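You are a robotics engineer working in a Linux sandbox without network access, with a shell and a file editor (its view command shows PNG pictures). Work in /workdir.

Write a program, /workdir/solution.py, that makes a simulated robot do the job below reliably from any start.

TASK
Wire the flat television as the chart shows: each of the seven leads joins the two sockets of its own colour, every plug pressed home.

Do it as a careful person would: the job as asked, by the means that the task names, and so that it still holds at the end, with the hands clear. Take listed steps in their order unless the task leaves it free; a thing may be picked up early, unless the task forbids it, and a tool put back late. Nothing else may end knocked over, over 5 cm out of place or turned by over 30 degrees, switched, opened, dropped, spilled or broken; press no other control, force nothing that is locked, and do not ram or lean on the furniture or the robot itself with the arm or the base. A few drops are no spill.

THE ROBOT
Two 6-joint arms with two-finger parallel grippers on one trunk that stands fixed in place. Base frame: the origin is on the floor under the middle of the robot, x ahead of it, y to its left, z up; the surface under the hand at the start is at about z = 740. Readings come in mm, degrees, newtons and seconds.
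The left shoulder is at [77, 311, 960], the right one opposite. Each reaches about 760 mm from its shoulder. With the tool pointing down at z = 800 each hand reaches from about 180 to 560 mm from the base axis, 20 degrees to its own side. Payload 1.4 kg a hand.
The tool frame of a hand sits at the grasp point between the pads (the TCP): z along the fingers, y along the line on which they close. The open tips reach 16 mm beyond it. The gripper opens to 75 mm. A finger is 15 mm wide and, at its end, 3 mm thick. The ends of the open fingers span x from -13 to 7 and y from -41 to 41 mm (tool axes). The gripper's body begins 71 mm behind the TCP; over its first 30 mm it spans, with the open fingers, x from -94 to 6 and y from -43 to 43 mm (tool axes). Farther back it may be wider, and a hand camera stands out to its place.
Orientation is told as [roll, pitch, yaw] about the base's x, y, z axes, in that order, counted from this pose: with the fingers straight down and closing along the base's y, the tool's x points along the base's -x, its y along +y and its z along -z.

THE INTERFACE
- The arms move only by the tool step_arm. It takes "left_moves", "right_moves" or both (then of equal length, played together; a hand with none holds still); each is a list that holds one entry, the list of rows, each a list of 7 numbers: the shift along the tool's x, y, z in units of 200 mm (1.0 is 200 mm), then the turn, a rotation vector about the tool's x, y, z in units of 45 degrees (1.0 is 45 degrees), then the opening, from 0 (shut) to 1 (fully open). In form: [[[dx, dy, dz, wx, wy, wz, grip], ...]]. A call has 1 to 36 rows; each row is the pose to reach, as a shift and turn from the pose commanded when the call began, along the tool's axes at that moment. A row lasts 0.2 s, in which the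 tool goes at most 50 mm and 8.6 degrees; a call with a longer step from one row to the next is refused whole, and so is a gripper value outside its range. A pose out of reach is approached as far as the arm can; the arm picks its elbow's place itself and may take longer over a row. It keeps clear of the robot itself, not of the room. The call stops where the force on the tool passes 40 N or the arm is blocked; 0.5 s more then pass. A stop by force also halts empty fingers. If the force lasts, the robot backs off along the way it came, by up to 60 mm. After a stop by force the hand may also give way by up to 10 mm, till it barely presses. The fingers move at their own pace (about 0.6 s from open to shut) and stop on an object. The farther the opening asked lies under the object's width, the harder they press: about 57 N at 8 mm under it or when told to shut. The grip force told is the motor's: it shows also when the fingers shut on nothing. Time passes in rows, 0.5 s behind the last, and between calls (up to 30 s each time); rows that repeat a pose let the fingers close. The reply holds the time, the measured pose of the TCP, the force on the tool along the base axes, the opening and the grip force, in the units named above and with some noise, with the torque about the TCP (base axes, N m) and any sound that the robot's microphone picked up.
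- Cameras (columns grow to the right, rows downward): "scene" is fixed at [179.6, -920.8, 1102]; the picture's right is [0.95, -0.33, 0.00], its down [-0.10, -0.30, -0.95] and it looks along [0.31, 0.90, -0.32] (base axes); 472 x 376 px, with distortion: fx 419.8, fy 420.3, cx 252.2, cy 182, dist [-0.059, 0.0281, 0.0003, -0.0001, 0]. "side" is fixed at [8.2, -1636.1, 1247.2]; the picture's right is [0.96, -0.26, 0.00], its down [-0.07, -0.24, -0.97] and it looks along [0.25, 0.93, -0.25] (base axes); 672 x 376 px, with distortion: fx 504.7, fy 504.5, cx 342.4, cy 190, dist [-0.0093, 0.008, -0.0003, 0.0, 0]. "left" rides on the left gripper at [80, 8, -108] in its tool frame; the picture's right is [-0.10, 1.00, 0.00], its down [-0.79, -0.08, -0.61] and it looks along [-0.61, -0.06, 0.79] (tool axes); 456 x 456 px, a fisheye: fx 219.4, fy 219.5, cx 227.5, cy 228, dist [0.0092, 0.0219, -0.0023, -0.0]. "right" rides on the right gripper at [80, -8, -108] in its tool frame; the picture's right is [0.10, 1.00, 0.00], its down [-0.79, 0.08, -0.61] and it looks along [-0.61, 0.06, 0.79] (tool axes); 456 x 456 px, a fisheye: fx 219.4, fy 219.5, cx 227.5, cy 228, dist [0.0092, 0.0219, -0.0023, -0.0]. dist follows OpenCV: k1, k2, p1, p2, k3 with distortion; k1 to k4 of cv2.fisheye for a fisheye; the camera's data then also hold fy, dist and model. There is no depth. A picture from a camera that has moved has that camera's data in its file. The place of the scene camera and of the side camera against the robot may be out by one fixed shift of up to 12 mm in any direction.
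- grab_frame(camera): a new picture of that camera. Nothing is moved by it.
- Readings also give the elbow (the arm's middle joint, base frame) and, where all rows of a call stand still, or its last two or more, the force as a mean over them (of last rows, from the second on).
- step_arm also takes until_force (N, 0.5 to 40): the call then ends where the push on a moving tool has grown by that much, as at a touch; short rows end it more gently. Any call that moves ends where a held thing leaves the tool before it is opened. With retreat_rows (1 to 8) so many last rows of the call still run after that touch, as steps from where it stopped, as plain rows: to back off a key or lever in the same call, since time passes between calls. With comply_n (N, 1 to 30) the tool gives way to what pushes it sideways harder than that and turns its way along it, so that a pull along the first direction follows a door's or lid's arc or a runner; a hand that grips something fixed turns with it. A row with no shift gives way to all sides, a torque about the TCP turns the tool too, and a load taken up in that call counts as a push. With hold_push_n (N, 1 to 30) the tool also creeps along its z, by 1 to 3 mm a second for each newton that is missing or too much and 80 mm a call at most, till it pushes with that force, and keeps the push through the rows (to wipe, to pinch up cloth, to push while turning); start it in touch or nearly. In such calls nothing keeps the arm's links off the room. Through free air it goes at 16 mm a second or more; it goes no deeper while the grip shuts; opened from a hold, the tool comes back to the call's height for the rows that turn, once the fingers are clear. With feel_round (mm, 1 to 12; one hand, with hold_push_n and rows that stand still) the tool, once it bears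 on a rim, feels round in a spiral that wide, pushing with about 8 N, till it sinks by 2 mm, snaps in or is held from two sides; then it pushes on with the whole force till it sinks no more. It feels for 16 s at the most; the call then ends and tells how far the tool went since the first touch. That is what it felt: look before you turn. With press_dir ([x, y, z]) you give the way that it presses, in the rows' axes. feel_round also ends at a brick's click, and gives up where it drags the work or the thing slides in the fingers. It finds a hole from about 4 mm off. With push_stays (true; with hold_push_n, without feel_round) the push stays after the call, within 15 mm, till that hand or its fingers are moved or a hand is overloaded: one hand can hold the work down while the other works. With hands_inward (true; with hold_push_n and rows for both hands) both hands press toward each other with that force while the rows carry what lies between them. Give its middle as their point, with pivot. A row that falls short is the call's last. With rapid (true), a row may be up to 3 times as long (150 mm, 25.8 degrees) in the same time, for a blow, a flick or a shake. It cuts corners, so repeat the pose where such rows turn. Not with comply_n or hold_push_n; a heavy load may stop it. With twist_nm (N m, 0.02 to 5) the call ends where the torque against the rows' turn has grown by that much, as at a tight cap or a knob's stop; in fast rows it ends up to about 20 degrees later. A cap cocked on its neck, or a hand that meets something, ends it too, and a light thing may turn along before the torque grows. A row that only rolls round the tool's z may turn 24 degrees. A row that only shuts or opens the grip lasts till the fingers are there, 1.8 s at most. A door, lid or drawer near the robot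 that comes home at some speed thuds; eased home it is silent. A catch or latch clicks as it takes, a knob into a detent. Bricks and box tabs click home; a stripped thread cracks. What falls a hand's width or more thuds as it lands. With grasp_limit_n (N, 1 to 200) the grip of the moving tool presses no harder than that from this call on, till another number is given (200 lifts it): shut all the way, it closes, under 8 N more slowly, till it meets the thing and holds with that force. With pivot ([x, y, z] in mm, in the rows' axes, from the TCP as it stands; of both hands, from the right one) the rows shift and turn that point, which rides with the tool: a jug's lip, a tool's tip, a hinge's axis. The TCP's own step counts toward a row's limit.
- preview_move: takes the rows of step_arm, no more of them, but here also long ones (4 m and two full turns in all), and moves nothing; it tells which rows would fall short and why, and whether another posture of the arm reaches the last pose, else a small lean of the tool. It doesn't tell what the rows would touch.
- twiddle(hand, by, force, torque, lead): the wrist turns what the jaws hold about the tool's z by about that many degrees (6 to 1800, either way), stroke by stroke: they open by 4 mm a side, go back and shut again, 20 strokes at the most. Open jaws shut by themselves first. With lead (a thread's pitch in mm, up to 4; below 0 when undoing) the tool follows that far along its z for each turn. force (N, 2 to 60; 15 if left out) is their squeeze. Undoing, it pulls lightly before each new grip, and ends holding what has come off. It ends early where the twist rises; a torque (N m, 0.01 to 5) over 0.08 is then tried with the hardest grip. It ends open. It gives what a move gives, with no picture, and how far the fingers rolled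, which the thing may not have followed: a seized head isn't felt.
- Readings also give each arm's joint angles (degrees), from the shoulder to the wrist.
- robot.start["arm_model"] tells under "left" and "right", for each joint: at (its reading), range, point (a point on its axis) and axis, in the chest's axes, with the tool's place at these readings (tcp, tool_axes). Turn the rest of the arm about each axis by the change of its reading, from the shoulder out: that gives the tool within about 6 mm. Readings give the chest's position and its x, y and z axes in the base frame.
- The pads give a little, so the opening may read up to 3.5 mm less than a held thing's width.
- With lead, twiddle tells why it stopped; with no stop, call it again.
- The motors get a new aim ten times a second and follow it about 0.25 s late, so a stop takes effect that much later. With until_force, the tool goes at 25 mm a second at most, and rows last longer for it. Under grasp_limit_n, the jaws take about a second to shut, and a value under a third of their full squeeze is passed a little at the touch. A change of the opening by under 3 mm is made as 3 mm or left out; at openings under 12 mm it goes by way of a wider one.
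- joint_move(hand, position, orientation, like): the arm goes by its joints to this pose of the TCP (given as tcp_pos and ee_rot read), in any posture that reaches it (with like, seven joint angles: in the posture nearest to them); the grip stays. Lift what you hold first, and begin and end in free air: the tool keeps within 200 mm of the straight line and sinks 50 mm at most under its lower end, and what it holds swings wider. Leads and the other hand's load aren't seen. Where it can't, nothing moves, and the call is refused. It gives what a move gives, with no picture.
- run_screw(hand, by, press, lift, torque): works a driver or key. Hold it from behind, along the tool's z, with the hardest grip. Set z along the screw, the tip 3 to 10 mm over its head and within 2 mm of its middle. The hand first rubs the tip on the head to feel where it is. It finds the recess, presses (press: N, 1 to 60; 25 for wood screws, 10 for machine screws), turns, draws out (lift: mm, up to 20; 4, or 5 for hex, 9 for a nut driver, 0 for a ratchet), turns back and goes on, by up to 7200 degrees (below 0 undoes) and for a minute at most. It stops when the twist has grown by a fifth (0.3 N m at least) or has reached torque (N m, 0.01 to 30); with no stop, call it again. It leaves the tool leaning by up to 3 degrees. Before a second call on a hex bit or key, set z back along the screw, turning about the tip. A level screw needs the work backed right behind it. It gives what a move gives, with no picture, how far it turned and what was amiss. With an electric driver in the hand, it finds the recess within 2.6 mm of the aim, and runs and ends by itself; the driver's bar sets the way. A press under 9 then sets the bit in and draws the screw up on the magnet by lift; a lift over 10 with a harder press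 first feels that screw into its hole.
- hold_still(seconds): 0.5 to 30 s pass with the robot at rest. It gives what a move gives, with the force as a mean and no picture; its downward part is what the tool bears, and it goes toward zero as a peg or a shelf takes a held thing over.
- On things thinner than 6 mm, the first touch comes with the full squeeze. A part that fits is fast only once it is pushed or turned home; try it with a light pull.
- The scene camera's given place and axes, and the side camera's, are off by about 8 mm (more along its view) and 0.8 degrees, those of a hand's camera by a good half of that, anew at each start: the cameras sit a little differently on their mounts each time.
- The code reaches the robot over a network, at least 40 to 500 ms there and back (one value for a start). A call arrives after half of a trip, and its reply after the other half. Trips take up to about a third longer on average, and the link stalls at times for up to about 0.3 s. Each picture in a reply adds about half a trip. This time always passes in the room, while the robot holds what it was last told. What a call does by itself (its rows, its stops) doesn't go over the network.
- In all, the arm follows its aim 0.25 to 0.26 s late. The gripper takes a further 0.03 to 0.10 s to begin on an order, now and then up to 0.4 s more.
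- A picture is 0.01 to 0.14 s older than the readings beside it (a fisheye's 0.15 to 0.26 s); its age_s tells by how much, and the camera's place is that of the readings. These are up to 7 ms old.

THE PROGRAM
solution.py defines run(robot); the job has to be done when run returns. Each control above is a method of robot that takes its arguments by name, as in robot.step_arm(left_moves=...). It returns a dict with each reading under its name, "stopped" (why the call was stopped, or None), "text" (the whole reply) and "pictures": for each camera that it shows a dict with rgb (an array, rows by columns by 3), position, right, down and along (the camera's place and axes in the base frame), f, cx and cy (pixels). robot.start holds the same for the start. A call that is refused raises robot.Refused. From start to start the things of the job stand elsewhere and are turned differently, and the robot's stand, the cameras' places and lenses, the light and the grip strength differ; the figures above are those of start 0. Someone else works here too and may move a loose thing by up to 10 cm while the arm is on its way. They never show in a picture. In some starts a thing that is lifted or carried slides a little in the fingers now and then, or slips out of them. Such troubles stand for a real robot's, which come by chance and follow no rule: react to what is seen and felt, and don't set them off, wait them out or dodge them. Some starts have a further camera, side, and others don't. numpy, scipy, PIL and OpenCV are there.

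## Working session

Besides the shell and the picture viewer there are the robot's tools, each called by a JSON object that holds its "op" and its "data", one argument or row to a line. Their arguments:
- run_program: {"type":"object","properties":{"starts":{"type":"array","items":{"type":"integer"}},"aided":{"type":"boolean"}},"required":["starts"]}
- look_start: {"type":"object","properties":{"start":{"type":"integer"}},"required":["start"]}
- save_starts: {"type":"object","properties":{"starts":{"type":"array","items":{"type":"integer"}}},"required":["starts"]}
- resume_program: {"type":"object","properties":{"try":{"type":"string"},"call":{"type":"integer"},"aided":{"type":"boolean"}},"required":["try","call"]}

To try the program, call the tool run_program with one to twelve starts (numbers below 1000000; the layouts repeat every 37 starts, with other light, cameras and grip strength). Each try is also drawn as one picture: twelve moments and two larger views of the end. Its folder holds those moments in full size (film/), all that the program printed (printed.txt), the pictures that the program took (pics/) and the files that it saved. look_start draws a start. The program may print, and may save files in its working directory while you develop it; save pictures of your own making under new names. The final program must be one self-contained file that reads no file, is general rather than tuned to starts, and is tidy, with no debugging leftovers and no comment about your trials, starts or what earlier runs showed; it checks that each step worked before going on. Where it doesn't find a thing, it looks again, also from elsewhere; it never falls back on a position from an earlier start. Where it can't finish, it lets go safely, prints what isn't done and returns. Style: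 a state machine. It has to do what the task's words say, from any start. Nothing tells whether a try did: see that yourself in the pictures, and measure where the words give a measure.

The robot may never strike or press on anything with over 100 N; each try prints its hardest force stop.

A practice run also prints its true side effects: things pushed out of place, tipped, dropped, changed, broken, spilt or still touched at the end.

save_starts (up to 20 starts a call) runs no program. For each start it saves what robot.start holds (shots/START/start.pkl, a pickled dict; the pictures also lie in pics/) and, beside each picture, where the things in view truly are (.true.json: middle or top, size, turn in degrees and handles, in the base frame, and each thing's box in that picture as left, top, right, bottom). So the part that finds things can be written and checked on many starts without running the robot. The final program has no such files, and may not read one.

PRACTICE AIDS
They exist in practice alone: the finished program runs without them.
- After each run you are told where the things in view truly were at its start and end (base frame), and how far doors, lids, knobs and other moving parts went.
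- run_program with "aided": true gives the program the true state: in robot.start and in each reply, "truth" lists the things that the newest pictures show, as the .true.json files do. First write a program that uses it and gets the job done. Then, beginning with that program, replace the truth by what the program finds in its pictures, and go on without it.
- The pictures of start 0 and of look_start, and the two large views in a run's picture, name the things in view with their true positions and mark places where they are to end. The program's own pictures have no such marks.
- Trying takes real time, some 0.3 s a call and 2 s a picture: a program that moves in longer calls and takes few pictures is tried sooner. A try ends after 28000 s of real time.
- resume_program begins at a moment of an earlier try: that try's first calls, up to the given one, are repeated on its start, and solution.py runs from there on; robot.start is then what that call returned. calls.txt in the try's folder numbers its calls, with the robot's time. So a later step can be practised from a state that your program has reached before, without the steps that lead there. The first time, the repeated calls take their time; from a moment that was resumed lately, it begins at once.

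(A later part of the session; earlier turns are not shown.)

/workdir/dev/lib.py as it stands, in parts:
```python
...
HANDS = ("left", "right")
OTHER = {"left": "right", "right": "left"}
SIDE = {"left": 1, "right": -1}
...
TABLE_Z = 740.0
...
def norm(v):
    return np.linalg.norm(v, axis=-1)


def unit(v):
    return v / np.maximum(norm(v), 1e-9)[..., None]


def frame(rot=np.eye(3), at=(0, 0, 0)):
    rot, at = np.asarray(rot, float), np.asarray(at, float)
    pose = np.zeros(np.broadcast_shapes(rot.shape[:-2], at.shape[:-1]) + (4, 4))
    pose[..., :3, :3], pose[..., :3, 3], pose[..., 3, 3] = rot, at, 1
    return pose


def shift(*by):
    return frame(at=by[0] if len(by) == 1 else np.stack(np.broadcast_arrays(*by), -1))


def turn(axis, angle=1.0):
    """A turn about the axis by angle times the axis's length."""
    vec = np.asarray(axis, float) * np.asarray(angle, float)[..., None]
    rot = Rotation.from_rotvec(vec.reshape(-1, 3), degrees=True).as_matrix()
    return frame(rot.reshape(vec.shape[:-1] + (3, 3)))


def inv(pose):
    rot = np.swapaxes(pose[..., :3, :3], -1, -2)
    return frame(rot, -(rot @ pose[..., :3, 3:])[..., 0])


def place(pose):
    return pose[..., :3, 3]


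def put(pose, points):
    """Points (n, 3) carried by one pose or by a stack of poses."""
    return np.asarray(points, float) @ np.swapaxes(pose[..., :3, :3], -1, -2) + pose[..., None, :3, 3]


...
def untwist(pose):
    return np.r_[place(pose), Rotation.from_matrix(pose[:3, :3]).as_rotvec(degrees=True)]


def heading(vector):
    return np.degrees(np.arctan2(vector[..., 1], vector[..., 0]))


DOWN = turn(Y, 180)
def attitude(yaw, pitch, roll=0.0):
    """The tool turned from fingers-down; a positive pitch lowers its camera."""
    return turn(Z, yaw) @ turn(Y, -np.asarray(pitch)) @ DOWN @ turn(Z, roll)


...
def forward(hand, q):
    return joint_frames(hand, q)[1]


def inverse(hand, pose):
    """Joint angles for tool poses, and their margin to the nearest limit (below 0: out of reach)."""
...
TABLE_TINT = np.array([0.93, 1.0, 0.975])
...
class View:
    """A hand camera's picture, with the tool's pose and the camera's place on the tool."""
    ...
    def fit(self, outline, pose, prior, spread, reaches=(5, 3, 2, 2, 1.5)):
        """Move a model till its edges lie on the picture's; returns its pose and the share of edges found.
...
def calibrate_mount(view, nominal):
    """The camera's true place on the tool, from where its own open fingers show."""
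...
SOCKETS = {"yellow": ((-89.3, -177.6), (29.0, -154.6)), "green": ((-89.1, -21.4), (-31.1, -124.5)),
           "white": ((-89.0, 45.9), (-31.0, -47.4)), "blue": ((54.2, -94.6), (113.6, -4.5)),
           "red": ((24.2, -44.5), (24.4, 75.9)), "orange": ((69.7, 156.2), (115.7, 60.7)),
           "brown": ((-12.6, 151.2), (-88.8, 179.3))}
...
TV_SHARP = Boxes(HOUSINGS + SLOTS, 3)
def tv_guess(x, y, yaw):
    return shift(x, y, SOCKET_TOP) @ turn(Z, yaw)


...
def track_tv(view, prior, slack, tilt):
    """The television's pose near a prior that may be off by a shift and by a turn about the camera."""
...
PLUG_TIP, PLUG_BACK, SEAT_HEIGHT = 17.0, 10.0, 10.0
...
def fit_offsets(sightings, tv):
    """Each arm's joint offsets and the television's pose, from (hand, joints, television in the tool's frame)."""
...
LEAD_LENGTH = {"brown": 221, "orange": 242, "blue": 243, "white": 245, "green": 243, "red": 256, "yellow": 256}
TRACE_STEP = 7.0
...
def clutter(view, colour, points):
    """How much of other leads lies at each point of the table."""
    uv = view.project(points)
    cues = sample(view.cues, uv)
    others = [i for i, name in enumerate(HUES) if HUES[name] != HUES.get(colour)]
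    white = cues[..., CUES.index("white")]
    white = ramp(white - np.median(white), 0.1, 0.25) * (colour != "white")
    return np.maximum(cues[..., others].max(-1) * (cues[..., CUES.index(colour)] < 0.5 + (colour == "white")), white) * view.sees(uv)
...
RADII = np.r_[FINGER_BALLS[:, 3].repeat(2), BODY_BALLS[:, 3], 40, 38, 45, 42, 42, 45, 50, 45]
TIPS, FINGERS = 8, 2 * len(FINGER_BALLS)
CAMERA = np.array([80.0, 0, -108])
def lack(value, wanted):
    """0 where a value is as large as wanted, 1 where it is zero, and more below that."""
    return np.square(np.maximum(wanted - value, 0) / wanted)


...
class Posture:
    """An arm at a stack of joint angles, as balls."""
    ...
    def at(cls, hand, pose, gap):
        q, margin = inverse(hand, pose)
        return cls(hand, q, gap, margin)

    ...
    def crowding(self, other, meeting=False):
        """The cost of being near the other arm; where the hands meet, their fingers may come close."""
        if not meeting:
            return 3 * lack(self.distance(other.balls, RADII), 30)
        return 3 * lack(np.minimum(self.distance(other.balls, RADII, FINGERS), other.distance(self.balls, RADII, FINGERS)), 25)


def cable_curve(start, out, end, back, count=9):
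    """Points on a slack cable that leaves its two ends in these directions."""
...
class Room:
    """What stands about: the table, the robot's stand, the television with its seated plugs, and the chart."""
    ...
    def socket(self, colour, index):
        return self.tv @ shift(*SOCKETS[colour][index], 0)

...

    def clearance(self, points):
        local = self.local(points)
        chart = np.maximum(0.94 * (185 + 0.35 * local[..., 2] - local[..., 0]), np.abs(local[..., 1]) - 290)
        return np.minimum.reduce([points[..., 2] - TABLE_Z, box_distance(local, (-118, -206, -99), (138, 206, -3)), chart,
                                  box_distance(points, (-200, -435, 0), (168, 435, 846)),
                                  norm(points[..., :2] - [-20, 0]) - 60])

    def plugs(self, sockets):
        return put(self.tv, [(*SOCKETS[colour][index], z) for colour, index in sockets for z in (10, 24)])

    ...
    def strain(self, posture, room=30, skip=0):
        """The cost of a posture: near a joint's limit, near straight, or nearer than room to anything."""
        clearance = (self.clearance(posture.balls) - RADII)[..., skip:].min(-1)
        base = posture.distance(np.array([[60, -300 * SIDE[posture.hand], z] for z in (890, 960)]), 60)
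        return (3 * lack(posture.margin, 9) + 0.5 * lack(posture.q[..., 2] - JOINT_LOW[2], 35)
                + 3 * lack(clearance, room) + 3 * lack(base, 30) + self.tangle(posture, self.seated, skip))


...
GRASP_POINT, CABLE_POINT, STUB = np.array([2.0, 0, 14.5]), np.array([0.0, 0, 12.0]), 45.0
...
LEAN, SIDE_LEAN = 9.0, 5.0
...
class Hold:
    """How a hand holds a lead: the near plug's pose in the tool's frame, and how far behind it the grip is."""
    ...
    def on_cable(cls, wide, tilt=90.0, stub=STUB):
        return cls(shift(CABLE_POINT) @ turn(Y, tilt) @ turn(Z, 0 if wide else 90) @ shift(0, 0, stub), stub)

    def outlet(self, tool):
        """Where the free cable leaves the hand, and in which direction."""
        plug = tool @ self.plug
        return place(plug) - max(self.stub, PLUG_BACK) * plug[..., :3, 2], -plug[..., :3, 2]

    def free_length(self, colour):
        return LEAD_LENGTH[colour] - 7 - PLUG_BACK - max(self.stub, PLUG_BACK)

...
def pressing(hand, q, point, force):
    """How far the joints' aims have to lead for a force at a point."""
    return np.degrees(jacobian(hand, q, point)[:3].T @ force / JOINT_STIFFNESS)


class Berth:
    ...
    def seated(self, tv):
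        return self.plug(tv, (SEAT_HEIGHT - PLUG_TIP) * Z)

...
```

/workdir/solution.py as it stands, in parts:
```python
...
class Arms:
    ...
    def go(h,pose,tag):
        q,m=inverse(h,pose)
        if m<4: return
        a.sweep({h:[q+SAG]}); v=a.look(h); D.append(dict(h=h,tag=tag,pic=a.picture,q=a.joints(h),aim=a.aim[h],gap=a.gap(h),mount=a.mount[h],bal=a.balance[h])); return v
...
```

```bash
cd /workdir; cat > src/d_move.py <<'E'
# ---------------------------------------------------------------- moving

FRICTION = np.array([0.4, 1.1, 0.8, 0.8, 0.8, 0.6])
PLAY = np.array([0.6, 0.8, 0.8, 1.5, 1.3, 2.0])
SAG = np.array([0, -0.5, -0.3, 0.2, 0, 0])
FULL_OPEN = 75.0
PARK = {hand: shift(300, 430 * SIDE[hand], 1020) @ DOWN for hand in HANDS}


class Setback(Exception):
    """A step did not work out; the state machine looks again and decides anew."""


def read_pose(reading, hand):
    rot = Rotation.from_euler("xyz", reading[hand + "_ee_rot"], degrees=True).as_matrix()
    return frame(rot, reading[hand + "_tcp_pos"]) @ DOWN


def picture_pose(picture):
    u, _, v = np.linalg.svd(np.array([picture["right"], picture["down"], picture["along"]], float).T)
    return frame(u @ v, picture["position"])


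def table_colour(view):
    """The colour that a neutral grey as bright as the table has in this picture."""
    pixels = view.rgb[view.free[..., 0] > 0]
    red, blue = (pixels[:, i] / (pixels[:, 1] + 1) for i in (0, 2))
    pixels = pixels[(red > 0.8) & (red < 1.15) & (blue > 0.78) & (blue < 1.12)]
    return np.median(pixels[pixels[:, 1] >= np.percentile(pixels[:, 1], 60)], 0) / TABLE_TINT


class Arms:
    """Both arms, commanded in joint angles, and their cameras."""

    def __init__(self, robot):
        self.robot, self.reading, self.heard = robot, robot.start, ""
        self.offset = {hand: np.zeros(6) for hand in HANDS}
        self.aim = {hand: self.joints(hand) for hand in HANDS}
        self.opening = {hand: FULL_OPEN for hand in HANDS}
        self.sag = {hand: SAG.copy() for hand in HANDS}
        self.mount = {hand: inv(read_pose(robot.start, hand)) @ picture_pose(robot.start["pictures"][hand])
                      for hand in HANDS}
        self.balance = {hand: np.ones(3) for hand in HANDS}

    def joints(self, hand):
        return inverse(hand, read_pose(self.reading, hand))[0] + self.offset[hand]

    def tool(self, hand):
        return forward(hand, self.joints(hand))

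    def gap(self, hand):
        return self.reading[hand + "_finger_gap"]

    def correct(self, offsets):
        """From now on, count each arm's joint angles with these offsets to its readings."""
        for hand in HANDS:
            self.aim[hand] = self.aim[hand] + offsets[hand] - self.offset[hand]
        self.offset = offsets

    def look(self, hand):
        self.picture = self.robot.grab_frame(camera=hand)["pictures"][hand]
        return View(self.picture, self.tool(hand), self.mount[hand], self.gap(hand), self.balance[hand])

    def calibrate(self, hand):
        """Find a camera's colour cast and its place on the hand; it has to look at the table."""
        self.balance[hand] = np.ones(3)
        self.balance[hand] = table_colour(self.look(hand))
        view = View(self.picture, self.tool(hand), self.mount[hand], self.gap(hand), self.balance[hand])
        mount, found = calibrate_mount(view, self.mount[hand])
        if found > 0.6:
            self.mount[hand] = mount
        return found > 0.6

    def home(self, hand):
        """Go to the parking pose by an absolute command, which later steps count from."""
        self.reading = self.robot.joint_move(hand=hand, position=place(PARK[hand]).tolist(), orientation=[0, 0, 0])
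        self.aim[hand] = inverse(hand, PARK[hand])[0] + self.offset[hand]

    def play(self, rows):
        """Send rows of joint aims, equally many for each hand named."""
        for first in range(0, len(next(iter(rows.values()))), 36):
            moves = {}
            for hand, aims in rows.items():
                poses = forward(hand, np.array([self.aim[hand], *aims[first:first + 36]]) - self.offset[hand])
                moves[hand + "_moves"] = [[[*map(float, untwist(step) / ([200] * 3 + [45] * 3)),
                                            self.opening[hand] / FULL_OPEN] for step in inv(poses[0]) @ poses[1:]]]
            self.reading = self.robot.step_arm(**moves)
            self.heard += "".join(line for line in self.reading["text"].split("\n") if "heard" in line)
            for hand, aims in rows.items():
                self.aim[hand] = self.joints(hand) if self.reading["stopped"] else aims[first:first + 36][-1]
            if self.reading["stopped"]:
                raise Setback(f"a move was stopped ({self.reading['stopped']})")

    def sweep(self, stations, step=36.0, hold=1):
        """Pass through joint angles, in step for the hands named, in rows that the robot accepts."""
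        rows = {hand: [self.aim[hand]] for hand in stations}
        for goals in zip(*stations.values()):
            goals, count = {hand: goal + self.sag[hand] for hand, goal in zip(stations, goals)}, 1
            for hand, goal in goals.items():
                poses = forward(hand, np.linspace(rows[hand][-1], goal, 5))
                hops = np.array([untwist(hop) for hop in inv(poses[:-1]) @ poses[1:]])
                count = max(count, np.ceil(4 * max(norm(hops[:, :3]).max() / step, norm(hops[:, 3:]).max() / 7.6)))
            for hand, goal in goals.items():
                rows[hand] += list(np.linspace(rows[hand][-1], goal, int(count) + 1)[1:])
        self.play({hand: aims[1:] + aims[-1:] * hold for hand, aims in rows.items()})

    def glide(self, hand, *poses, step=25.0):
        self.sweep({hand: list(inverse(hand, np.array(poses))[0])}, step)

    def run_up(self, hand, pose, start):
        """The joint steps from a pose back to a start, each long enough to take up the joint's play."""
        away = inverse(hand, start)[0] - inverse(hand, pose)[0]
        return np.where(away < 0, -1, 1) * np.maximum(np.abs(away), PLAY)

    def close_in(self, hand, pose, away):
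        """Reach a pose closely: back off, then creep up, so that friction acts the same way each time."""
        goal, drag = inverse(hand, pose)[0], -np.sign(away) * FRICTION
        creep = [goal + drag + away * share for share in (0.85, 0.6, 0.38, 0.2, 0.08, 0)]
        self.sweep({hand: [goal + away - drag] * 2 + creep}, 20, hold=2)
        self.sag[hand] = np.clip(self.sag[hand] + 0.6 * (goal - self.joints(hand)), SAG - 1, SAG + 1)

    def push(self, hand, pose, point, force, rows):
        """Lead the soft joints beyond a pose, so that the hand presses with this force at the point."""
        q = inverse(hand, pose)[0]
        goal = q + pressing(hand, q, point, force)
        self.sweep({hand: list(np.linspace(self.aim[hand] - self.sag[hand], goal, rows + 1)[1:])}, hold=2)

    def grip(self, hand, opening):
        self.opening[hand] = opening
        self.play({hand: [self.aim[hand]]})
E
cat > src/e_cell.py <<'E'
# ---------------------------------------------------------------- both arms and the lead between them

class Cell:
    """The arms in the room, what they hold of the lead at hand, and the moves that have to respect both."""

    def __init__(self, robot):
        self.arms, self.room = Arms(robot), Room()
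        self.colour, self.holds = None, {}

    def posture(self, hand):
        return Posture(hand, self.arms.joints(hand), self.arms.opening[hand])

    def anchors(self):
        """The backs of this lead's seated plugs."""
        return [place(self.room.socket(*key)) + (SEAT_HEIGHT + PLUG_BACK) * Z
                for key in self.room.seated if key[0] == self.colour]

    def load_cost(self, postures):
        """The cost of pulling the held lead taut, or of dragging its plugs over things."""
        ends, length, cost = self.anchors(), LEAD_LENGTH.get(self.colour, 0) - 7 - 2 * PLUG_BACK, 0
        for hand, hold in self.holds.items():
            ends.append(hold.outlet(postures[hand].tool)[0])
            length -= max(hold.stub - PLUG_BACK, 0)
            cost = cost + 2 * lack(self.room.clearance(place(postures[hand].tool @ hold.plug)) - PLUG_TIP, 25)
        if self.holds and len(ends) > 1:
            return cost + 3 * lack(length - norm(ends[0] - ends[1]), 25)
        for hand, hold in self.holds.items():
            hanging = place(hold.hanging(postures[hand].tool, self.colour))
            cost = cost + lack(self.room.clearance(hanging) - PLUG_TIP, 70)
            cost = cost + 0.3 * lack(postures[OTHER[hand]].distance(hanging[..., None, :], 12), 25)
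        return cost

    def travel(self, goals, load=True):
        """Bring the hands to their goals by a way that keeps clear of everything; an arm without a goal stays."""
        start = np.concatenate([self.arms.joints(hand) for hand in HANDS])
        end = np.concatenate([inverse(hand, goals[hand])[0] if hand in goals else self.arms.joints(hand) for hand in HANDS])
        free = np.repeat([hand in goals for hand in HANDS], 6)

        def course(x, count):
            t = np.linspace(0, 1, count + 2)[1:-1, None]
            paced = t + np.tanh(x[:, None, 12:]).repeat(6, -1) * np.sin(np.pi * t) / np.pi
            return start + (end - start) * paced + free * x[:, None, :12] * np.sqrt(np.sin(np.pi * t))

        def cost(x):
            q = course(x, 11)
            postures = {hand: Posture(hand, q[..., 6 * i:6 * i + 6], self.arms.opening[hand]) for i, hand in enumerate(HANDS)}
            total = sum(self.room.strain(postures[hand]) for hand in goals) + postures["left"].crowding(postures["right"])
            return (total + load * self.load_cost(postures)).mean(-1) + np.square(x[:, :12] / 100).sum(-1)

        x = np.zeros(14)
        if cost(x[None])[0] > 0.03:
            x, _ = optimise(cost, x, np.array([8, 8, 10, 12, 10, 12] * 2 + [0.7, 0.7]), 160)
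        count = int(np.clip(np.abs(end - start).max() / 8 + np.abs(x[:12]).max() / 3, 1, 9))
        q = np.vstack([course(x[None], count)[0], end])
        self.arms.sweep({hand: list(q[:, 6 * i:6 * i + 6]) for i, hand in enumerate(HANDS) if hand in goals})

    def viewpoint(self, hand, target, distance, yaw=0.0, pitch=0.0):
        """A pose, near the one asked for, from which the hand's camera has a free view of the target."""
        def poses(x):
            return shift(target) @ attitude(x[:, 0], x[:, 1]) @ shift(-CAMERA - x[:, 2:] * unit(Z - 0.12 * X))

        wanted, spread = np.array([yaw, pitch, distance]), np.array([30, 15, 40.0])
        x, _ = optimise(lambda x: self.room.strain(Posture.at(hand, poses(x), self.arms.opening[hand]), 45)
                        + 0.05 * np.square((x - wanted) / spread).sum(-1), wanted, spread, 100)
        return poses(x[None])[0]

    def look_at(self, hand, target, distance, yaw=0.0, pitch=0.0):
        self.travel({hand: self.viewpoint(hand, target, distance, yaw, pitch), OTHER[hand]: PARK[OTHER[hand]]})
        return self.arms.look(hand)

    def meeting_cost(self, holder, tool, plug, wanted):
        """The cost of offering a plug to the other hand, and that hand's pose; it may grip from either side."""
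        taker, offer = OTHER[holder], Posture.at(holder, tool, 2)
        costs, poses = [], []
        for flip in (0, 180):
            pose = plug @ turn(Z, flip) @ inv(wanted.plug)
            near, far = (Posture.at(taker, pose @ shift(0, 0, -back), 32) for back in (0, 60))
            costs.append(self.room.strain(near) + self.room.strain(far) + offer.crowding(near, True) + offer.crowding(far, True))
            poses.append(pose)
        better = costs[0] < costs[1]
        cost = self.room.strain(offer) + self.room.strain(Posture.at(holder, tool @ shift(0, 0, -45), 20)) + np.minimum(*costs)
        return cost, np.where(better[:, None, None], *poses)

    def plan_hanging(self, holder, wanted):
        """Poses for the holder to let the far plug hang, and for the other hand to grip there."""
        hold, side = self.holds[holder], SIDE[holder]
        steepest = min(hold.tilt % 360 - 30, 75)
        centre, spread = np.array([370, 40 * side, 1060, -75 * side, steepest - 5]), np.array([50, 80, 30, 35, 15.0])

        def rate(x):
            tool = shift(x[:, :3]) @ attitude(x[:, 3], np.minimum(x[:, 4], steepest))
            plug = hold.hanging(tool, self.colour)
            cost, pose = self.meeting_cost(holder, tool, plug, wanted)
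            cost += lack(self.room.clearance(place(plug)), 115) + 0.01 * np.square((x - centre) / spread).sum(-1)
            return cost, tool, pose

        x, cost = optimise(lambda x: rate(x)[0], centre, spread)
        if cost > 3:
            raise Setback("the hands cannot meet at the hanging plug")
        return (part[0] for part in rate(x[None])[1:])

    def plan_stub(self, holder, wanted):
        """Poses for the holder to offer the plug next to its fingers, and for the other hand to grip it."""
        hold, side, anchors = self.holds[holder], SIDE[holder], self.anchors()
        centre = np.r_[anchors[0] + 100 * Z if anchors else (370, 0, 1040), -80 * side, 75, 0]
        spread = np.array([60, 60, 25, 25, 18, 55.0])

        def rate(x):
            tool = shift(x[:, :3]) @ attitude(*x[:, 3:].T)
            plug = tool @ hold.plug
            cost, pose = self.meeting_cost(holder, tool, plug, wanted)
            hanging = place(hold.hanging(tool, self.colour))
            cable = cable_curve(*hold.outlet(tool), anchors[0] if anchors else hanging, Z)
            if anchors:
                spare = hold.free_length(self.colour) - norm(np.diff(cable, axis=-2)).sum(-1)
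                cost += 2 * lack(spare + 10, 20) + 0.05 * np.square((spare - 10) / 30)
            else:
                cost += lack(self.room.clearance(hanging), 90)
            eye = put(pose, [CAMERA - 20 * Z])
            sight = eye + np.linspace(0, 0.8, 7)[:, None] * (place(plug)[:, None] - eye)
            cost += 0.6 * lack(norm(cable[:, 2:, None] - sight[:, None]).min((1, 2)), 35)
            cost += 0.3 * lack(Posture.at(OTHER[holder], pose, 32).distance(cable[:, 3:], 2), 20)
            cost += 0.3 * lack(Posture.at(holder, tool, 2).distance(cable[:, 3:], 2), 12)
            return cost + 0.005 * np.square((x - centre) / spread).sum(-1), tool, pose

        x, cost = optimise(lambda x: rate(x)[0], centre, spread, 700)
        if cost > 4:
            raise Setback("the hands cannot meet at the second plug")
        return (part[0] for part in rate(x[None])[1:])

    def plan_escort(self, berth):
        """A pose for the helper that leaves the cable slack while the other hand seats its plug."""
        helper = OTHER[berth.hand]
        hold, side, busy = self.holds[helper], SIDE[helper], berth.postures(self.room.tv)
        busy = Posture(berth.hand, busy.q[::2, None], 22)
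        back = place(berth.seated(self.room.tv)) + PLUG_BACK * Z
        centre = np.r_[back + [0, 70 * side, 110], -75 * side, 55, 0]
        spread = np.array([60, 60, 30, 30, 20, 25.0])

        def cost(x):
            tool = shift(x[:, :3]) @ attitude(*x[:, 3:].T)
            posture, cable = Posture.at(helper, tool, 2), cable_curve(*hold.outlet(tool), back, Z)
            spare = hold.free_length(self.colour) - norm(np.diff(cable, axis=-2)).sum(-1)
            return (self.room.strain(posture) + posture.crowding(busy).max(0) + 2 * lack(spare + 5, 20)
                    + lack(self.room.clearance(place(tool @ hold.plug)), 70)
                    + 0.01 * np.square((x - centre) / spread).sum(-1))

        x, _ = optimise(cost, centre, spread)
        return shift(x[:3]) @ attitude(*x[3:])
E
cat > src/f_job.py <<'E'
# ---------------------------------------------------------------- the job

CABLE_GAP, NARROW_GAP, WIDE_GAP = (0.7, 4.5), (10.5, 13.6), (13.6, 16.8)


class Job(Cell):
    """The state machine: each state is a method that does one step, checks it, and returns the next state."""

    def __init__(self, robot):
        super().__init__(robot)
        self.plan, self.lies = [], {}

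    def run(self):
        state = self.survey
        while state:
            try:
                state = state()
            except Setback as setback:
                print(f"{self.colour or 'start'}, {state.__name__}: {setback}")
                state = self.recover

    # ---- looking round

    def survey(self):
        arms, room = self.arms, self.room
        for hand in HANDS:
            arms.home(hand)
        for hand in HANDS:
            arms.grip(hand, FULL_OPEN)
            for x in (330, 420, 500):
                if arms.calibrate(hand):
                    break
                self.look_at(hand, (x, 480 * SIDE[hand], TABLE_Z), 330)
        sightings = []
        for hand in HANDS:
            side = SIDE[hand]
            for yaw, pitch, distance, aside in ((0, 5, 360, 0), (-45, 20, 270, 0), (15, 0, 250, 70), (-90, 25, 230, -50),
                                                (-85, 45, 190, 0)):
                known = any(seen[0] == hand for seen in sightings)
                view = self.look_at(hand, put(room.tv, [(0, aside * side, 0)])[0], distance, yaw * side, pitch)
                tv, found = find_tv(view, room.tv, 15 if known else 80)
                if found > 0.6:
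                    sightings.append((hand, arms.joints(hand) - arms.offset[hand], inv(view.tool) @ tv))
                    offsets, room.tv = fit_offsets(sightings, tv)
                    arms.correct(offsets)
        if min(sum(seen[0] == hand for seen in sightings) for hand in HANDS) < 3:
            raise Setback("the television was not seen well enough")
        scores = dict.fromkeys(SOCKETS, 0.45)
        for x in (330, 520):
            self.travel({hand: self.viewpoint(hand, (x, place(room.tv)[1] + 340 * SIDE[hand], TABLE_Z), 360) for hand in HANDS})
            for view in [arms.look(hand) for hand in HANDS]:
                for colour in SOCKETS:
                    path, score = find_lead(view, colour, room.on_table)
                    if score > scores[colour]:
                        scores[colour], self.lies[colour] = score, path.mean(0)
        self.plan = plan_order(room, {colour: self.nearer(self.lies[colour]) if colour in self.lies else None
                                      for colour in SOCKETS})
        return self.decide

    def nearer(self, point):
        return "left" if point[1] > place(self.room.tv)[1] else "right"

    def decide(self):
        """Choose the next step from what is seated and what is held."""
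        self.plan = [berths for berths in self.plan if any(berth.key not in self.room.seated for berth in berths)]
        if not self.plan:
            return self.finish
        first, second = self.plan[0]
        self.colour, inserter, helper = first.colour, first.hand, OTHER[first.hand]
        has_plug = inserter in self.holds and not self.holds[inserter].stub
        if first.key in self.room.seated:
            return self.seat if has_plug else self.take_stub if helper in self.holds else self.unplug
        if has_plug:
            return self.seat if helper in self.holds else self.hand_over
        if helper in self.holds and self.suits(self.holds[helper], first if first.steep else second):
            return self.take_stub if first.steep else self.take_hanging
        return self.hand_over if self.holds else self.fetch

    @staticmethod
    def suits(hold, berth):
        """Whether the plug next to this grip on the cable can be taken for a berth."""
        return hold.tilt > 0 and 33 < hold.stub < 66 and hold.wide == berth.hold.wide

    def berth(self):
        return next(berth for berth in self.plan[0] if berth.key not in self.room.seated)

    # ---- fetching a lead

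    def locate(self):
        """Find the lead at hand where it lies; returns the hand on that side, its view, and the lead's course."""
        middle = place(self.room.tv)[1]
        spots = [np.array([x, middle + side * y, TABLE_Z]) for y in (320, 500) for x in (320, 520) for side in (1, -1)]
        if self.colour in self.lies:
            spots = sorted([self.lies[self.colour], *spots], key=lambda spot: norm(spot - self.lies[self.colour]))
        for spot in spots:
            for _ in range(2):
                hand = self.nearer(spot)
                self.arms.opening[hand] = FULL_OPEN
                view = self.look_at(hand, spot * [1, 1, 0] + TABLE_Z * Z, 320)
                path, score = find_lead(view, self.colour, self.room.on_table)
                if score > 0.65:
                    self.lies[self.colour] = path.mean(0)
                    return hand, view, path
                if score < 0.3:
                    break
                spot = path.mean(0)
        raise Setback("the lead was not found")

    def plan_pick(self, hand, view, path):
        """The best grip on a lying cable near the plug at the start of its course: cost, tool pose and hold."""
        first, second = self.plan[0]
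        berth = first if first.steep else second
        step, flip, pitch = (a.ravel() for a in np.meshgrid(np.arange(5, 10), (0, 180), np.arange(-24, 37, 6.0)))
        yaw = heading(path[step + 1] - path[step - 1]) + flip
        tool = attitude(yaw, pitch)
        corner = np.clip(pitch / 2, -5, 5)[:, None] * X + 15.5 * Z
        tool = shift(path[step] * [1, 1, 0] + TABLE_Z * Z) @ tool @ shift(-corner)
        holds = [Hold.on_cable(False, 90 + p - f, s * TRACE_STEP) for s, f, p in zip(step, flip, pitch)]
        handovers = [1 if hand == berth.hand else 2 * (not self.suits(hold, berth)) for hold in holds]
        posture = Posture.at(hand, tool, 20)
        footprint = put(shift(path[step]) @ turn(Z, yaw), [(x, y, 0) for x in (-9, -3, 3, 9) for y in range(-15, 16, 3)])
        cost = (self.room.strain(posture, 12, FINGERS) + self.room.strain(Posture.at(hand, shift(0, 0, 60) @ tool, 20))
                + 3 * lack((self.room.clearance(posture.balls, False) - RADII).min(-1), 6)
                + 1.5 * np.tanh(clutter(view, self.colour, footprint).sum(-1) / 2) + 0.3 * np.array(handovers)
                + np.square(pitch / 40) + np.square((step * TRACE_STEP - STUB) / 35))
        best = np.argmin(cost)
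        return cost[best], tool[best], holds[best], path

    def fetch(self):
        """Pinch the lead's cable just behind a plug and lift it."""
        arms = self.arms
        hand, view, whole = self.locate()
        cost, tool, hold, whole = min((self.plan_pick(hand, view, path) for path in (whole, whole[::-1])), key=lambda p: p[0])
        if cost > 5:
            raise Setback("the lead lies out of reach")
        arms.opening[hand] = 20
        self.travel({hand: shift(0, 0, 70) @ tool})
        away = arms.run_up(hand, tool, shift(0, 0, 20) @ tool)
        arms.close_in(hand, shift(0, 0, 35) @ tool, away)
        view = arms.look(hand)
        path, score = find_lead(view, self.colour, lambda points: norm(points - whole[0]) < 28, whole=False)
        if score < 0.4:
            raise Setback("the lead is no longer there")
        _, tool, hold, _ = self.plan_pick(hand, view, path)
        arms.close_in(hand, shift(0, 0, 4) @ tool, away)
        arms.push(hand, tool, place(tool), -4 * Z, 2)
        arms.grip(hand, 0)
        arms.glide(hand, shift(0, 0, 15) @ tool, shift(0, 0, 40) @ tool, step=12)
        if not CABLE_GAP[0] < arms.gap(hand) < CABLE_GAP[1]:
            arms.glide(hand, shift(0, 0, 12) @ tool)
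            arms.grip(hand, 20)
            arms.glide(hand, shift(0, 0, 70) @ tool)
            raise Setback("the cable was missed")
        self.holds[hand] = hold
        over = (whole[-1] - whole[0]) * [0.55, 0.55, 0] + 230 * Z

        def lifted(x):
            return shift(x[:, :3] + over + place(tool)) @ attitude(heading(-tool[:3, 0]), x[:, 3])

        x, _ = optimise(lambda x: self.room.strain(Posture.at(hand, lifted(x), 2)) + np.square(x / [200, 200, 60, 150]).sum(-1),
                        np.zeros(4), np.array([50, 50, 15, 20.0]), 100)
        self.travel({hand: lifted(x[None])[0]}, load=False)
        self.measure_stub(hand)
        return self.decide

    def measure_stub(self, hand):
        """Look at the plug next to the fingers that hold the cable; returns its pose."""
        hold, view = self.holds[hand], self.arms.look(hand)
        fits = []
        for wide in (hold.wide, not hold.wide):
            prior = view.tool @ Hold.on_cable(wide, hold.tilt, hold.stub).plug
            prior = shift(5 * np.cross(np.cross(prior[:3, 2], -Z), prior[:3, 2])) @ prior
            fits.append(find_plug(view, self.colour, prior, (5, 5, 5, 9, 9, 9)))
        plug, found = fits[int(fits[1][1] > fits[0][1] + 0.08)]
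        if found > 0.35:
            local = inv(view.tool) @ plug
            self.holds[hand] = Hold.on_cable(Hold(local).wide, hold.tilt, norm(place(local) - CABLE_POINT))
            return plug
        return view.tool @ hold.plug

    # ---- from hand to hand

    def take(self, hand, wanted, goal, spread):
        """Steer the open fingers to a grip on, or just behind, a plug in the air, and shut them."""
        arms = self.arms
        away = arms.run_up(hand, goal, goal @ shift(0, 0, -18))
        tolerance = np.array([4, 4, 3] if wanted.stub else [1.4, 3, 1.4])
        spread = np.array(spread, float)
        for turn_no, back in enumerate((50, 22, 0, 0, 0, 0, 0)):
            arms.close_in(hand, goal @ shift(0, 0, -back), away)
            view = arms.look(hand)
            plug, found = find_plug(view, self.colour, goal @ wanted.plug, spread)
            if found < 0.35:
                raise Setback("the plug is not where it should be")
            goal = (plug if turn_no < 2 else frame((goal @ wanted.plug)[:3, :3], place(plug))) @ inv(wanted.plug)
            if inverse(hand, goal)[1] < 1:
                raise Setback("the plug is out of reach")
            if not back and (np.abs(place(inv(view.tool) @ plug) - place(wanted.plug)) < tolerance).all():
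                break
            spread = np.minimum(spread, [6, 6, 6, 4, 4, 6] if back > 30 else [4, 4, 4, 3, 3, 5])
        arms.grip(hand, 0)
        low, high = CABLE_GAP if wanted.stub else WIDE_GAP if wanted.wide else NARROW_GAP
        if low < arms.gap(hand) < high:
            self.holds[hand] = wanted
            if wanted.stub or self.measure_grasp(hand, arms.look(hand), wanted):
                return
        self.let_go(hand, 32)
        raise Setback("the grip did not close well")

    def measure_grasp(self, hand, view, wanted):
        """Find how the plug sits in the fingers; returns whether it can be seated like that."""
        hold = self.holds[hand]
        spread = (2, 0.5, 2, 0.7, 4, 0.7) if hold.wide else (0.5, 2, 2, 4, 0.7, 0.7)
        prior = shift(place(hold.plug) * [1, 0, 1]) @ turn(Y, hold.tilt) @ turn(Z, 0 if hold.wide else 90)
        plug, found = find_plug(view, self.colour, view.tool @ prior, spread)
        if found < 0.35:
            return False
        self.holds[hand] = hold = Hold(inv(view.tool) @ plug)
        error = place(inv(wanted.plug) @ hold.plug)
        return -3 < error[2] < 5 and norm(error[:2]) < 5 and abs(hold.tilt - wanted.tilt) < 9

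    def let_go(self, hand, opening):
        """Open a hand and draw it back."""
        self.holds.pop(hand, None)
        self.arms.grip(hand, opening)
        tool = self.arms.tool(hand)
        self.arms.glide(hand, tool @ shift(0, 0, -20), tool @ shift(0, 0, -45), step=15)

    def offer(self, holder, tool, goal):
        self.arms.opening[OTHER[holder]] = 32
        self.travel({holder: tool, OTHER[holder]: goal @ shift(0, 0, -70)})

    def grip_hanging(self, holder, wanted):
        tool, goal = self.plan_hanging(holder, wanted)
        self.offer(holder, tool, goal)
        self.arms.robot.hold_still(seconds=1.5)
        self.take(OTHER[holder], wanted, goal, (14, 14, 8, 3, 3, 10))

    def hand_over(self):
        """The free hand pinches the cable above the hanging plug; a hand that only held the cable lets go."""
        (holder, hold), = self.holds.items()
        first, second = self.plan[0]
        self.grip_hanging(holder, Hold.on_cable((first if first.steep and hold.stub else second).hold.wide))
        if hold.stub:
            self.let_go(holder, 24)
        self.measure_stub(OTHER[holder])
        return self.decide

    def take_hanging(self):
        berth = self.berth()
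        self.grip_hanging(OTHER[berth.hand], berth.hold)
        return self.decide

    def take_stub(self):
        """The inserter takes the plug next to the helper's fingers, and the helper lets go."""
        berth = self.berth()
        helper = OTHER[berth.hand]
        tool, goal = self.plan_stub(helper, berth.hold)
        self.offer(helper, tool, goal)
        plug = self.measure_stub(helper)
        _, goal = self.meeting_cost(helper, self.arms.tool(helper)[None], plug[None], berth.hold)
        self.take(berth.hand, berth.hold, goal[0], (5, 5, 5, 3, 3, 5))
        self.let_go(helper, 10)
        return self.decide

    # ---- seating a plug

    def sight(self, berth):
        """Look at the held plug and its socket; returns the television's pose and the tip's place at the mouth."""
        view = self.arms.look(berth.hand)
        tv, found = view.fit(TV_SHARP.outline, self.seen_tv, self.seen_tv, [10, 10, 10, 3, 3, 3], (6, 4, 3, 2, 2, 1.5))
        if found < 0.5:
            tv, found = track_tv(view, self.room.tv, 5, 1.2)
        if found < 0.45:
            raise Setback("the television is not where it was")
        self.seen_tv, self.room.tv = tv, tv_guess(*place(tv)[:2], heading(tv[:3, 0]))
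        if not self.measure_grasp(berth.hand, view, berth.hold):
            raise Setback("the plug has shifted in the fingers")
        return put(inv(berth.mouth(tv)) @ view.tool @ self.holds[berth.hand].plug, [PLUG_TIP * Z])[0]

    def tool_for(self, berth, tip, lean, side):
        return berth.plug(self.seen_tv, tip, lean, side) @ inv(self.holds[berth.hand].plug)

    def line_up(self, berth, aim):
        """Bring the leaning plug's tip just above a point of the socket's mouth."""
        tool = self.tool_for(berth, aim, LEAN, SIDE_LEAN)
        away = self.arms.run_up(berth.hand, tool, shift(0, 0, 10) @ tool)
        for height in (8, 2.5, 2.5, 2.5, 2.5, 2.5):
            self.arms.close_in(berth.hand, self.tool_for(berth, aim + height * Z, LEAN, SIDE_LEAN), away)
            miss = self.sight(berth) - aim
            if miss[2] < 5 and abs(miss[0]) < 1.5 and abs(miss[1]) < 0.9:
                break

    def press(self, berth):
        """Drop the tongue's low corner into the slot, slide it to the slot's corner, stand it up and push."""
        arms, hand = self.arms, berth.hand
        mouth, grasp = berth.mouth(self.seen_tv), self.holds[hand].plug @ shift(0, 0, PLUG_TIP)
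        upright = berth.seated(self.seen_tv)[:3, :3]
        landing, arms.heard = place(arms.tool(hand) @ grasp), ""

        def lean_on(force, rows, attitude_change=None):
            tip = arms.tool(hand) @ grasp
            if attitude_change is not None:
                tip = frame((mouth @ turn(attitude_change) @ inv(mouth))[:3, :3] @ upright, place(tip))
            arms.push(hand, tip @ inv(grasp), place(tip), mouth[:3, :3] @ force, rows)
            return norm((place(arms.tool(hand) @ grasp) - landing)[:2]) < 10 + abs(force[2]) / 3 and "snap" not in arms.heard

        going = (lean_on([1.5, 0, -5], 2) and lean_on([3, 3.5, -6], 4) and lean_on([9, 1, -11], 5)
                 and lean_on([6, 0, -13], 5, np.zeros(3)) and lean_on([3, 0, -20], 3, np.zeros(3)))
        if going and self.sight(berth)[2] < -1.5:
            for force, change in ((26, (0, -3, 0)), (28, (0, 4, 0)), (32, (0, 0, 0))):
                if not lean_on([2, 0, -force], 3, np.array(change, float)):
                    break
        lean_on([0, 0, -4], 3)
        lean_on([0, 0, -1], 1)
        return self.sight(berth)[2] < SEAT_HEIGHT - PLUG_TIP + (2.5 if "snap" in arms.heard else 0.8)

    def seat(self):
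        berth = self.berth()
        hand, helper = berth.hand, OTHER[berth.hand]
        self.seen_tv = self.room.tv
        self.travel({hand: self.tool_for(berth, 35 * Z, LEAN, SIDE_LEAN),
                     helper: self.plan_escort(berth) if helper in self.holds else PARK[helper]})
        self.sight(berth)
        for back, aside in ((3, 1), (3, 1), (4.5, 1), (1.5, 1), (3, 2), (3, 0)):
            self.line_up(berth, np.array([-back * (0.65 if berth.hold.wide else 1), -aside, 0]))
            if self.press(berth):
                self.room.seated.add(berth.key)
                self.let_go(hand, 26)
                return self.decide
        raise Setback("the plug does not go in")

    # ---- setbacks and the end

    def unplug(self):
        return None

    def recover(self):
        return None

    def finish(self):
        self.travel(PARK)
        return None
E
cat > src/z_run.py <<'E'


def run(robot):
    Job(robot).run()
E
python - <<'E'
s=open('/workdir/src/c_plan.py').read()
s=s.replace("def clearance(self, points):","def clearance(self, points, table=True):").replace("[points[..., 2] - TABLE_Z, box","[points[..., 2] - TABLE_Z * table, box")
open('/workdir/src/c_plan.py','w').write(s)
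for f in 'abcde':
    import glob
    p=glob.glob(f'/workdir/src/{f}_*.py')[0]; t=open(p).read().rstrip('\n')+'\n\n\n'; open(p,'w').write(t)
E
cat > dev/hook.py <<'E'


# ---- development hooks
import pickle, time, traceback
np.set_printoptions(precision=1, suppress=True, linewidth=200)
LOGF = open('log.txt', 'w'); LOOKS = []; J = [None]; NCALL = [0]
def log(*a):
    t = J[0].arms.reading['time_s'] if J[0] else 0
    print(f'{t:6.1f} #{NCALL[0]}', *a, file=LOGF, flush=True)
class Proxy:
    def __init__(s, r): s.r = r; s.start = r.start; s.Refused = r.Refused; s.truth = r.start.get('truth')
    def __getattr__(s, n):
        def f(**k):
            rep = getattr(s.r, n)(**k); NCALL[0] += 1
            if rep.get('truth'): s.truth = rep['truth']
            odd = [l for l in rep['text'].split('\n') if l and not l.startswith(('time_s', 'left_', 'right_', 'chest'))]
            if odd and n != 'grab_frame': log('   TEXT', n, odd)
            return rep
        return f
_look = Arms.look
def look(s, h):
    v = _look(s, h); p = dict(s.picture); p['rgb'] = cv2.imencode('.png', p['rgb'])[1]
    v.rec = dict(n=NCALL[0], h=h, pic=p, tool=v.tool, mount=s.mount[h], gap=v.gap, bal=s.balance[h], fits=[], truth=s.robot.truth, state=STATE[0], colour=J[0].colour, tv=J[0].room.tv)
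    LOOKS.append(v.rec); return v
Arms.look = look
_fp = find_plug
def find_plug(view, colour, prior, spread):
    pose, f = _fp(view, colour, prior, spread); view.rec['fits'].append(('plug', colour, prior, np.array(spread), pose, f))
    T = [np.array(t['centre']) for t in view.rec['truth'] or [] if t['name'] == colour + ' plug']
    c = put(pose, [(0, 0, 3.5)])[0]
    log('   plug', view.rec['h'][0], f'{f:.2f}', 'in tool', place(inv(view.tool) @ pose), round(Hold(inv(view.tool) @ pose).tilt, 1), 'd', untwist(inv(prior) @ pose), 'err', min((c - t for t in T), key=norm) if T else '')
    return pose, f
_fl = find_lead
def find_lead(view, colour, *a, **k):
    p, sc = _fl(view, colour, *a, **k); view.rec['fits'].append(('lead', colour, p, sc))
    if sc > .4: log('   lead', colour, round(sc, 2), p[0], p[-1])
    return p, sc
_ft = find_tv
def find_tv(view, *a):
    p, f = _ft(view, *a); view.rec['fits'].append(('tv', p, f)); log('   tv', round(f, 2), untwist(p)); return p, f
_op = optimise
def optimise(cost, centre, *a):
    t = time.process_time(); x, c = _op(cost, centre, *a)
    if c > .15 or len(x) in (5, 6): log('   opt', len(x), round(c, 2), x if len(x) < 7 else '', round(time.process_time() - t, 1))
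    return x, c
STATE = ['']
def wrap(cls, name, after=None, state=False):
    f = getattr(cls, name)
    def g(s, *a, **k):
        if state: STATE[0] = name; log(name.upper(), s.colour)
        try: r = f(s, *a, **k)
        except Setback as e:
            if state: log('SETBACK', e)
            raise
        if after: after(s, r, *a)
        return r
    g.__name__ = name; setattr(cls, name, g)
for n in ('survey', 'fetch', 'hand_over', 'take_hanging', 'take_stub', 'seat', 'unplug', 'recover', 'finish', 'inspect'):
    if hasattr(Job, n): wrap(Job, n, state=True)
def _sight(s, r, b):
    LOOKS[-1]['fits'].append(('tv', s.seen_tv, 1))
    p = inv(b.mouth(s.seen_tv)) @ s.arms.tool(b.hand) @ s.holds[b.hand].plug @ inv(inv(b.mouth(s.seen_tv)) @ frame(b.seated(s.seen_tv)[:3, :3]))
    log('  tip', r, 'rot', untwist(p)[3:])
wrap(Job, 'sight', _sight)
wrap(Job, 'press', lambda s, r, b: log(' PRESS', b.key, b.yaw, r, s.arms.heard))
wrap(Arms, 'grip', lambda s, r, h, o: log('  grip', h, o, 'gap', s.gap(h), 'z', place(s.tool(h))))
def _push(s, r, h, pose, point, force, rows):
    j = J[0]; t = ''
    if STATE[0] == 'seat': t = put(inv(j.berth().mouth(j.seen_tv)) @ s.tool(h) @ j.holds[h].plug, [PLUG_TIP * Z])[0]
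    log('  push', force, 'F', np.array(s.reading[h + '_force']), 'fk', t)
wrap(Arms, 'push', _push)
def devrun(robot, main):
    t = time.process_time(); J[0] = Job(Proxy(robot))
    try: main(J[0])
    except Exception: traceback.print_exc(limit=-3); log(traceback.format_exc())
    pickle.dump(LOOKS, open('L.pkl', 'wb'))
    print('seated', len(J[0].room.seated), 'cpu', round(time.process_time() - t))
E
cat > dev/x2.py <<'E'
_po = plan_order
def plan_order(*a):
    p = _po(*a)[:2]; log([(b.hand, b.key, b.yaw, b.steep) for x in p for b in x], J[0].arms.offset); return p
def run(robot):
    print(robot.preview_move(left_moves=[[[0,0,0,0,0,0,1]]])['text'][:300])
    devrun(robot, lambda j: j.run())
E
cat > build.sh <<'E'
#!/bin/bash
cd /workdir; cat src/[a-w]_*.py > dev/lib.py
if [ -z "$1" ]; then cat dev/lib.py src/z_run.py > solution.py; else cat dev/lib.py dev/hook.py $1 > solution.py; fi
python -m py_compile solution.py; python -m pyflakes solution.py 2>/dev/null | head
E
./build.sh dev/x2.py
```

```text
(no output)
```

{"op": "run_program", "data": {
  "starts": [2,6,17],
  "aided": true
}}

```text
start 2: the program ran to its end; ended at 161 s after 63 calls; force stops 0; side effects: flat green lead is still touched; picture: runs/020_start2/film.png
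truly, at the start (base frame, mm): brown lead middle [291.0, -249.0, 744.0]; brown plug middle [195.0, -192.0, 748.0], turned -123.0 degrees; brown plug middle [387.0, -302.0, 748.0], turned -120.0 degrees; orange lead middle [419.0, 484.0, 744.0]; orange plug middle [304.0, 448.0, 748.0], turned -72.0 degrees; orange plug middle [534.0, 521.0, 748.0], turned -73.0 degrees; red lead middle [423.0, -359.0, 744.0]; red plug middle [299.0, -326.0, 748.0], turned -105.0 degrees; red plug middle [546.0, -392.0, 748.0], turned -105.0 degrees; blue lead middle [393.0, 283.0, 744.0]; blue plug middle [271.0, 285.0, 748.0], turned -91.0 degrees; blue plug middle [514.0, 280.0, 748.0], turned -91.0 degrees; yellow lead middle [327.0, 366.0, 744.0]; yellow plug middle [200.0, 376.0, 748.0], turned -94.0 degrees; yellow plug middle [455.0, 357.0, 748.0], turned -94.0 degrees; white lead middle [367.0, -230.0, 744.0]
truly, at the end (base frame, mm): brown lead middle [291.0, -249.0, 744.0]; brown plug middle [195.0, -192.0, 748.0], turned -123.0 degrees; brown plug middle [387.0, -302.0, 748.0], turned -120.0 degrees; orange lead middle [421.0, 477.0, 744.0]; orange plug middle [304.0, 446.0, 748.0], turned -84.0 degrees; orange plug middle [534.0, 521.0, 748.0], turned -70.0 degrees; red lead middle [423.0, -359.0, 744.0]; red plug middle [299.0, -326.0, 748.0], turned -105.0 degrees; red plug middle [546.0, -392.0, 748.0], turned -105.0 degrees; blue lead middle [393.0, 283.0, 744.0]; blue plug middle [271.0, 285.0, 748.0], turned -91.0 degrees; blue plug middle [514.0, 280.0, 748.0], turned -91.0 degrees; yellow lead middle [327.0, 366.0, 744.0]; yellow plug middle [200.0, 376.0, 748.0], turned -94.0 degrees; yellow plug middle [455.0, 357.0, 748.0], turned -94.0 degrees; white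 lead middle [367.0, -230.0, 744.0]
every row is in reach
green, hand_over: the grip did not close well
seated 0 cpu 42

start 6: the program ran to its end; ended at 212 s after 100 calls; force stops 0; side effects: flat green lead is still touched; picture: runs/020_start6/film.png
truly, at the start (base frame, mm): brown lead middle [479.0, -205.0, 745.0]; brown plug middle [389.0, -269.0, 748.0], turned -52.0 degrees; brown plug middle [572.0, -145.0, 748.0], turned -60.0 degrees; orange lead middle [313.0, 423.0, 745.0]; orange plug middle [201.0, 378.0, 748.0], turned -68.0 degrees; orange plug middle [425.0, 468.0, 748.0], turned -68.0 degrees; red lead middle [418.0, -351.0, 744.0]; red plug middle [300.0, -302.0, 748.0], turned -112.0 degrees; red plug middle [536.0, -399.0, 748.0], turned -112.0 degrees; blue lead middle [352.0, 309.0, 744.0]; blue plug middle [231.0, 300.0, 748.0], turned -86.0 degrees; blue plug middle [474.0, 318.0, 748.0], turned -86.0 degrees; yellow lead middle [424.0, 355.0, 744.0]; yellow plug middle [298.0, 335.0, 748.0], turned -81.0 degrees; yellow plug middle [551.0, 376.0, 748.0], turned -81.0 degrees; white lead middle [345.0, -244.0, 743.0]
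truly, at the end (base frame, mm): brown lead middle [479.0, -205.0, 745.0]; brown plug middle [389.0, -269.0, 748.0], turned -52.0 degrees; brown plug middle [572.0, -145.0, 748.0], turned -60.0 degrees; orange lead middle [402.0, 392.0, 744.0]; orange plug middle [281.0, 393.0, 748.0], turned -90.0 degrees; orange plug middle [523.0, 389.0, 748.0], turned -93.0 degrees; red lead middle [418.0, -351.0, 744.0]; red plug middle [300.0, -302.0, 748.0], turned -112.0 degrees; red plug middle [536.0, -399.0, 748.0], turned -112.0 degrees; blue lead middle [352.0, 309.0, 744.0]; blue plug middle [231.0, 300.0, 748.0], turned -86.0 degrees; blue plug middle [474.0, 318.0, 748.0], turned -86.0 degrees; yellow lead middle [424.0, 355.0, 744.0]; yellow plug middle [298.0, 335.0, 748.0], turned -81.0 degrees; yellow plug middle [551.0, 376.0, 748.0], turned -81.0 degrees; white lead middle [345.0, -244.0, 743.0]
every row is in reach
green, take_stub: the grip did not close well
seated 1 cpu 44

start 17: the program ran to its end; ended at 148 s after 57 calls; force stops 0; side effects: flat green lead is still touched; picture: runs/020_start17/film.png
truly, at the start (base frame, mm): brown lead middle [413.0, -343.0, 744.0]; brown plug middle [306.0, -314.0, 748.0], turned -106.0 degrees; brown plug middle [520.0, -370.0, 748.0], turned -102.0 degrees; orange lead middle [425.0, 330.0, 744.0]; orange plug middle [305.0, 344.0, 748.0], turned -97.0 degrees; orange plug middle [544.0, 315.0, 748.0], turned -97.0 degrees; red lead middle [519.0, -385.0, 744.0]; red plug middle [396.0, -350.0, 748.0], turned -109.0 degrees; red plug middle [644.0, -411.0, 748.0], turned -101.0 degrees; blue lead middle [525.0, 237.0, 744.0]; blue plug middle [404.0, 246.0, 748.0], turned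 -98.0 degrees; blue plug middle [647.0, 239.0, 748.0], turned -88.0 degrees; yellow lead middle [543.0, 250.0, 745.0]; yellow plug middle [424.0, 295.0, 748.0], turned -107.0 degrees; yellow plug middle [658.0, 193.0, 748.0], turned -120.0 degrees; white lead middle [512.0, -309.0, 744.0]
truly, at the end (base frame, mm): brown lead middle [413.0, -343.0, 744.0]; brown plug middle [306.0, -314.0, 748.0], turned -106.0 degrees; brown plug middle [520.0, -370.0, 748.0], turned -102.0 degrees; orange lead middle [425.0, 330.0, 744.0]; orange plug middle [305.0, 344.0, 748.0], turned -97.0 degrees; orange plug middle [544.0, 315.0, 748.0], turned -97.0 degrees; red lead middle [519.0, -385.0, 744.0]; red plug middle [396.0, -350.0, 748.0], turned -109.0 degrees; red plug middle [644.0, -411.0, 748.0], turned -101.0 degrees; blue lead middle [525.0, 237.0, 744.0]; blue plug middle [404.0, 246.0, 748.0], turned -98.0 degrees; blue plug middle [647.0, 239.0, 748.0], turned -88.0 degrees; yellow lead middle [543.0, 250.0, 745.0]; yellow plug middle [424.0, 295.0, 748.0], turned -107.0 degrees; yellow plug middle [658.0, 193.0, 748.0], turned -120.0 degrees; white lead middle [512.0, -309.0, 744.0]
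every row is in reach
green, take_hanging: the grip did not close well
seated 0 cpu 44
```

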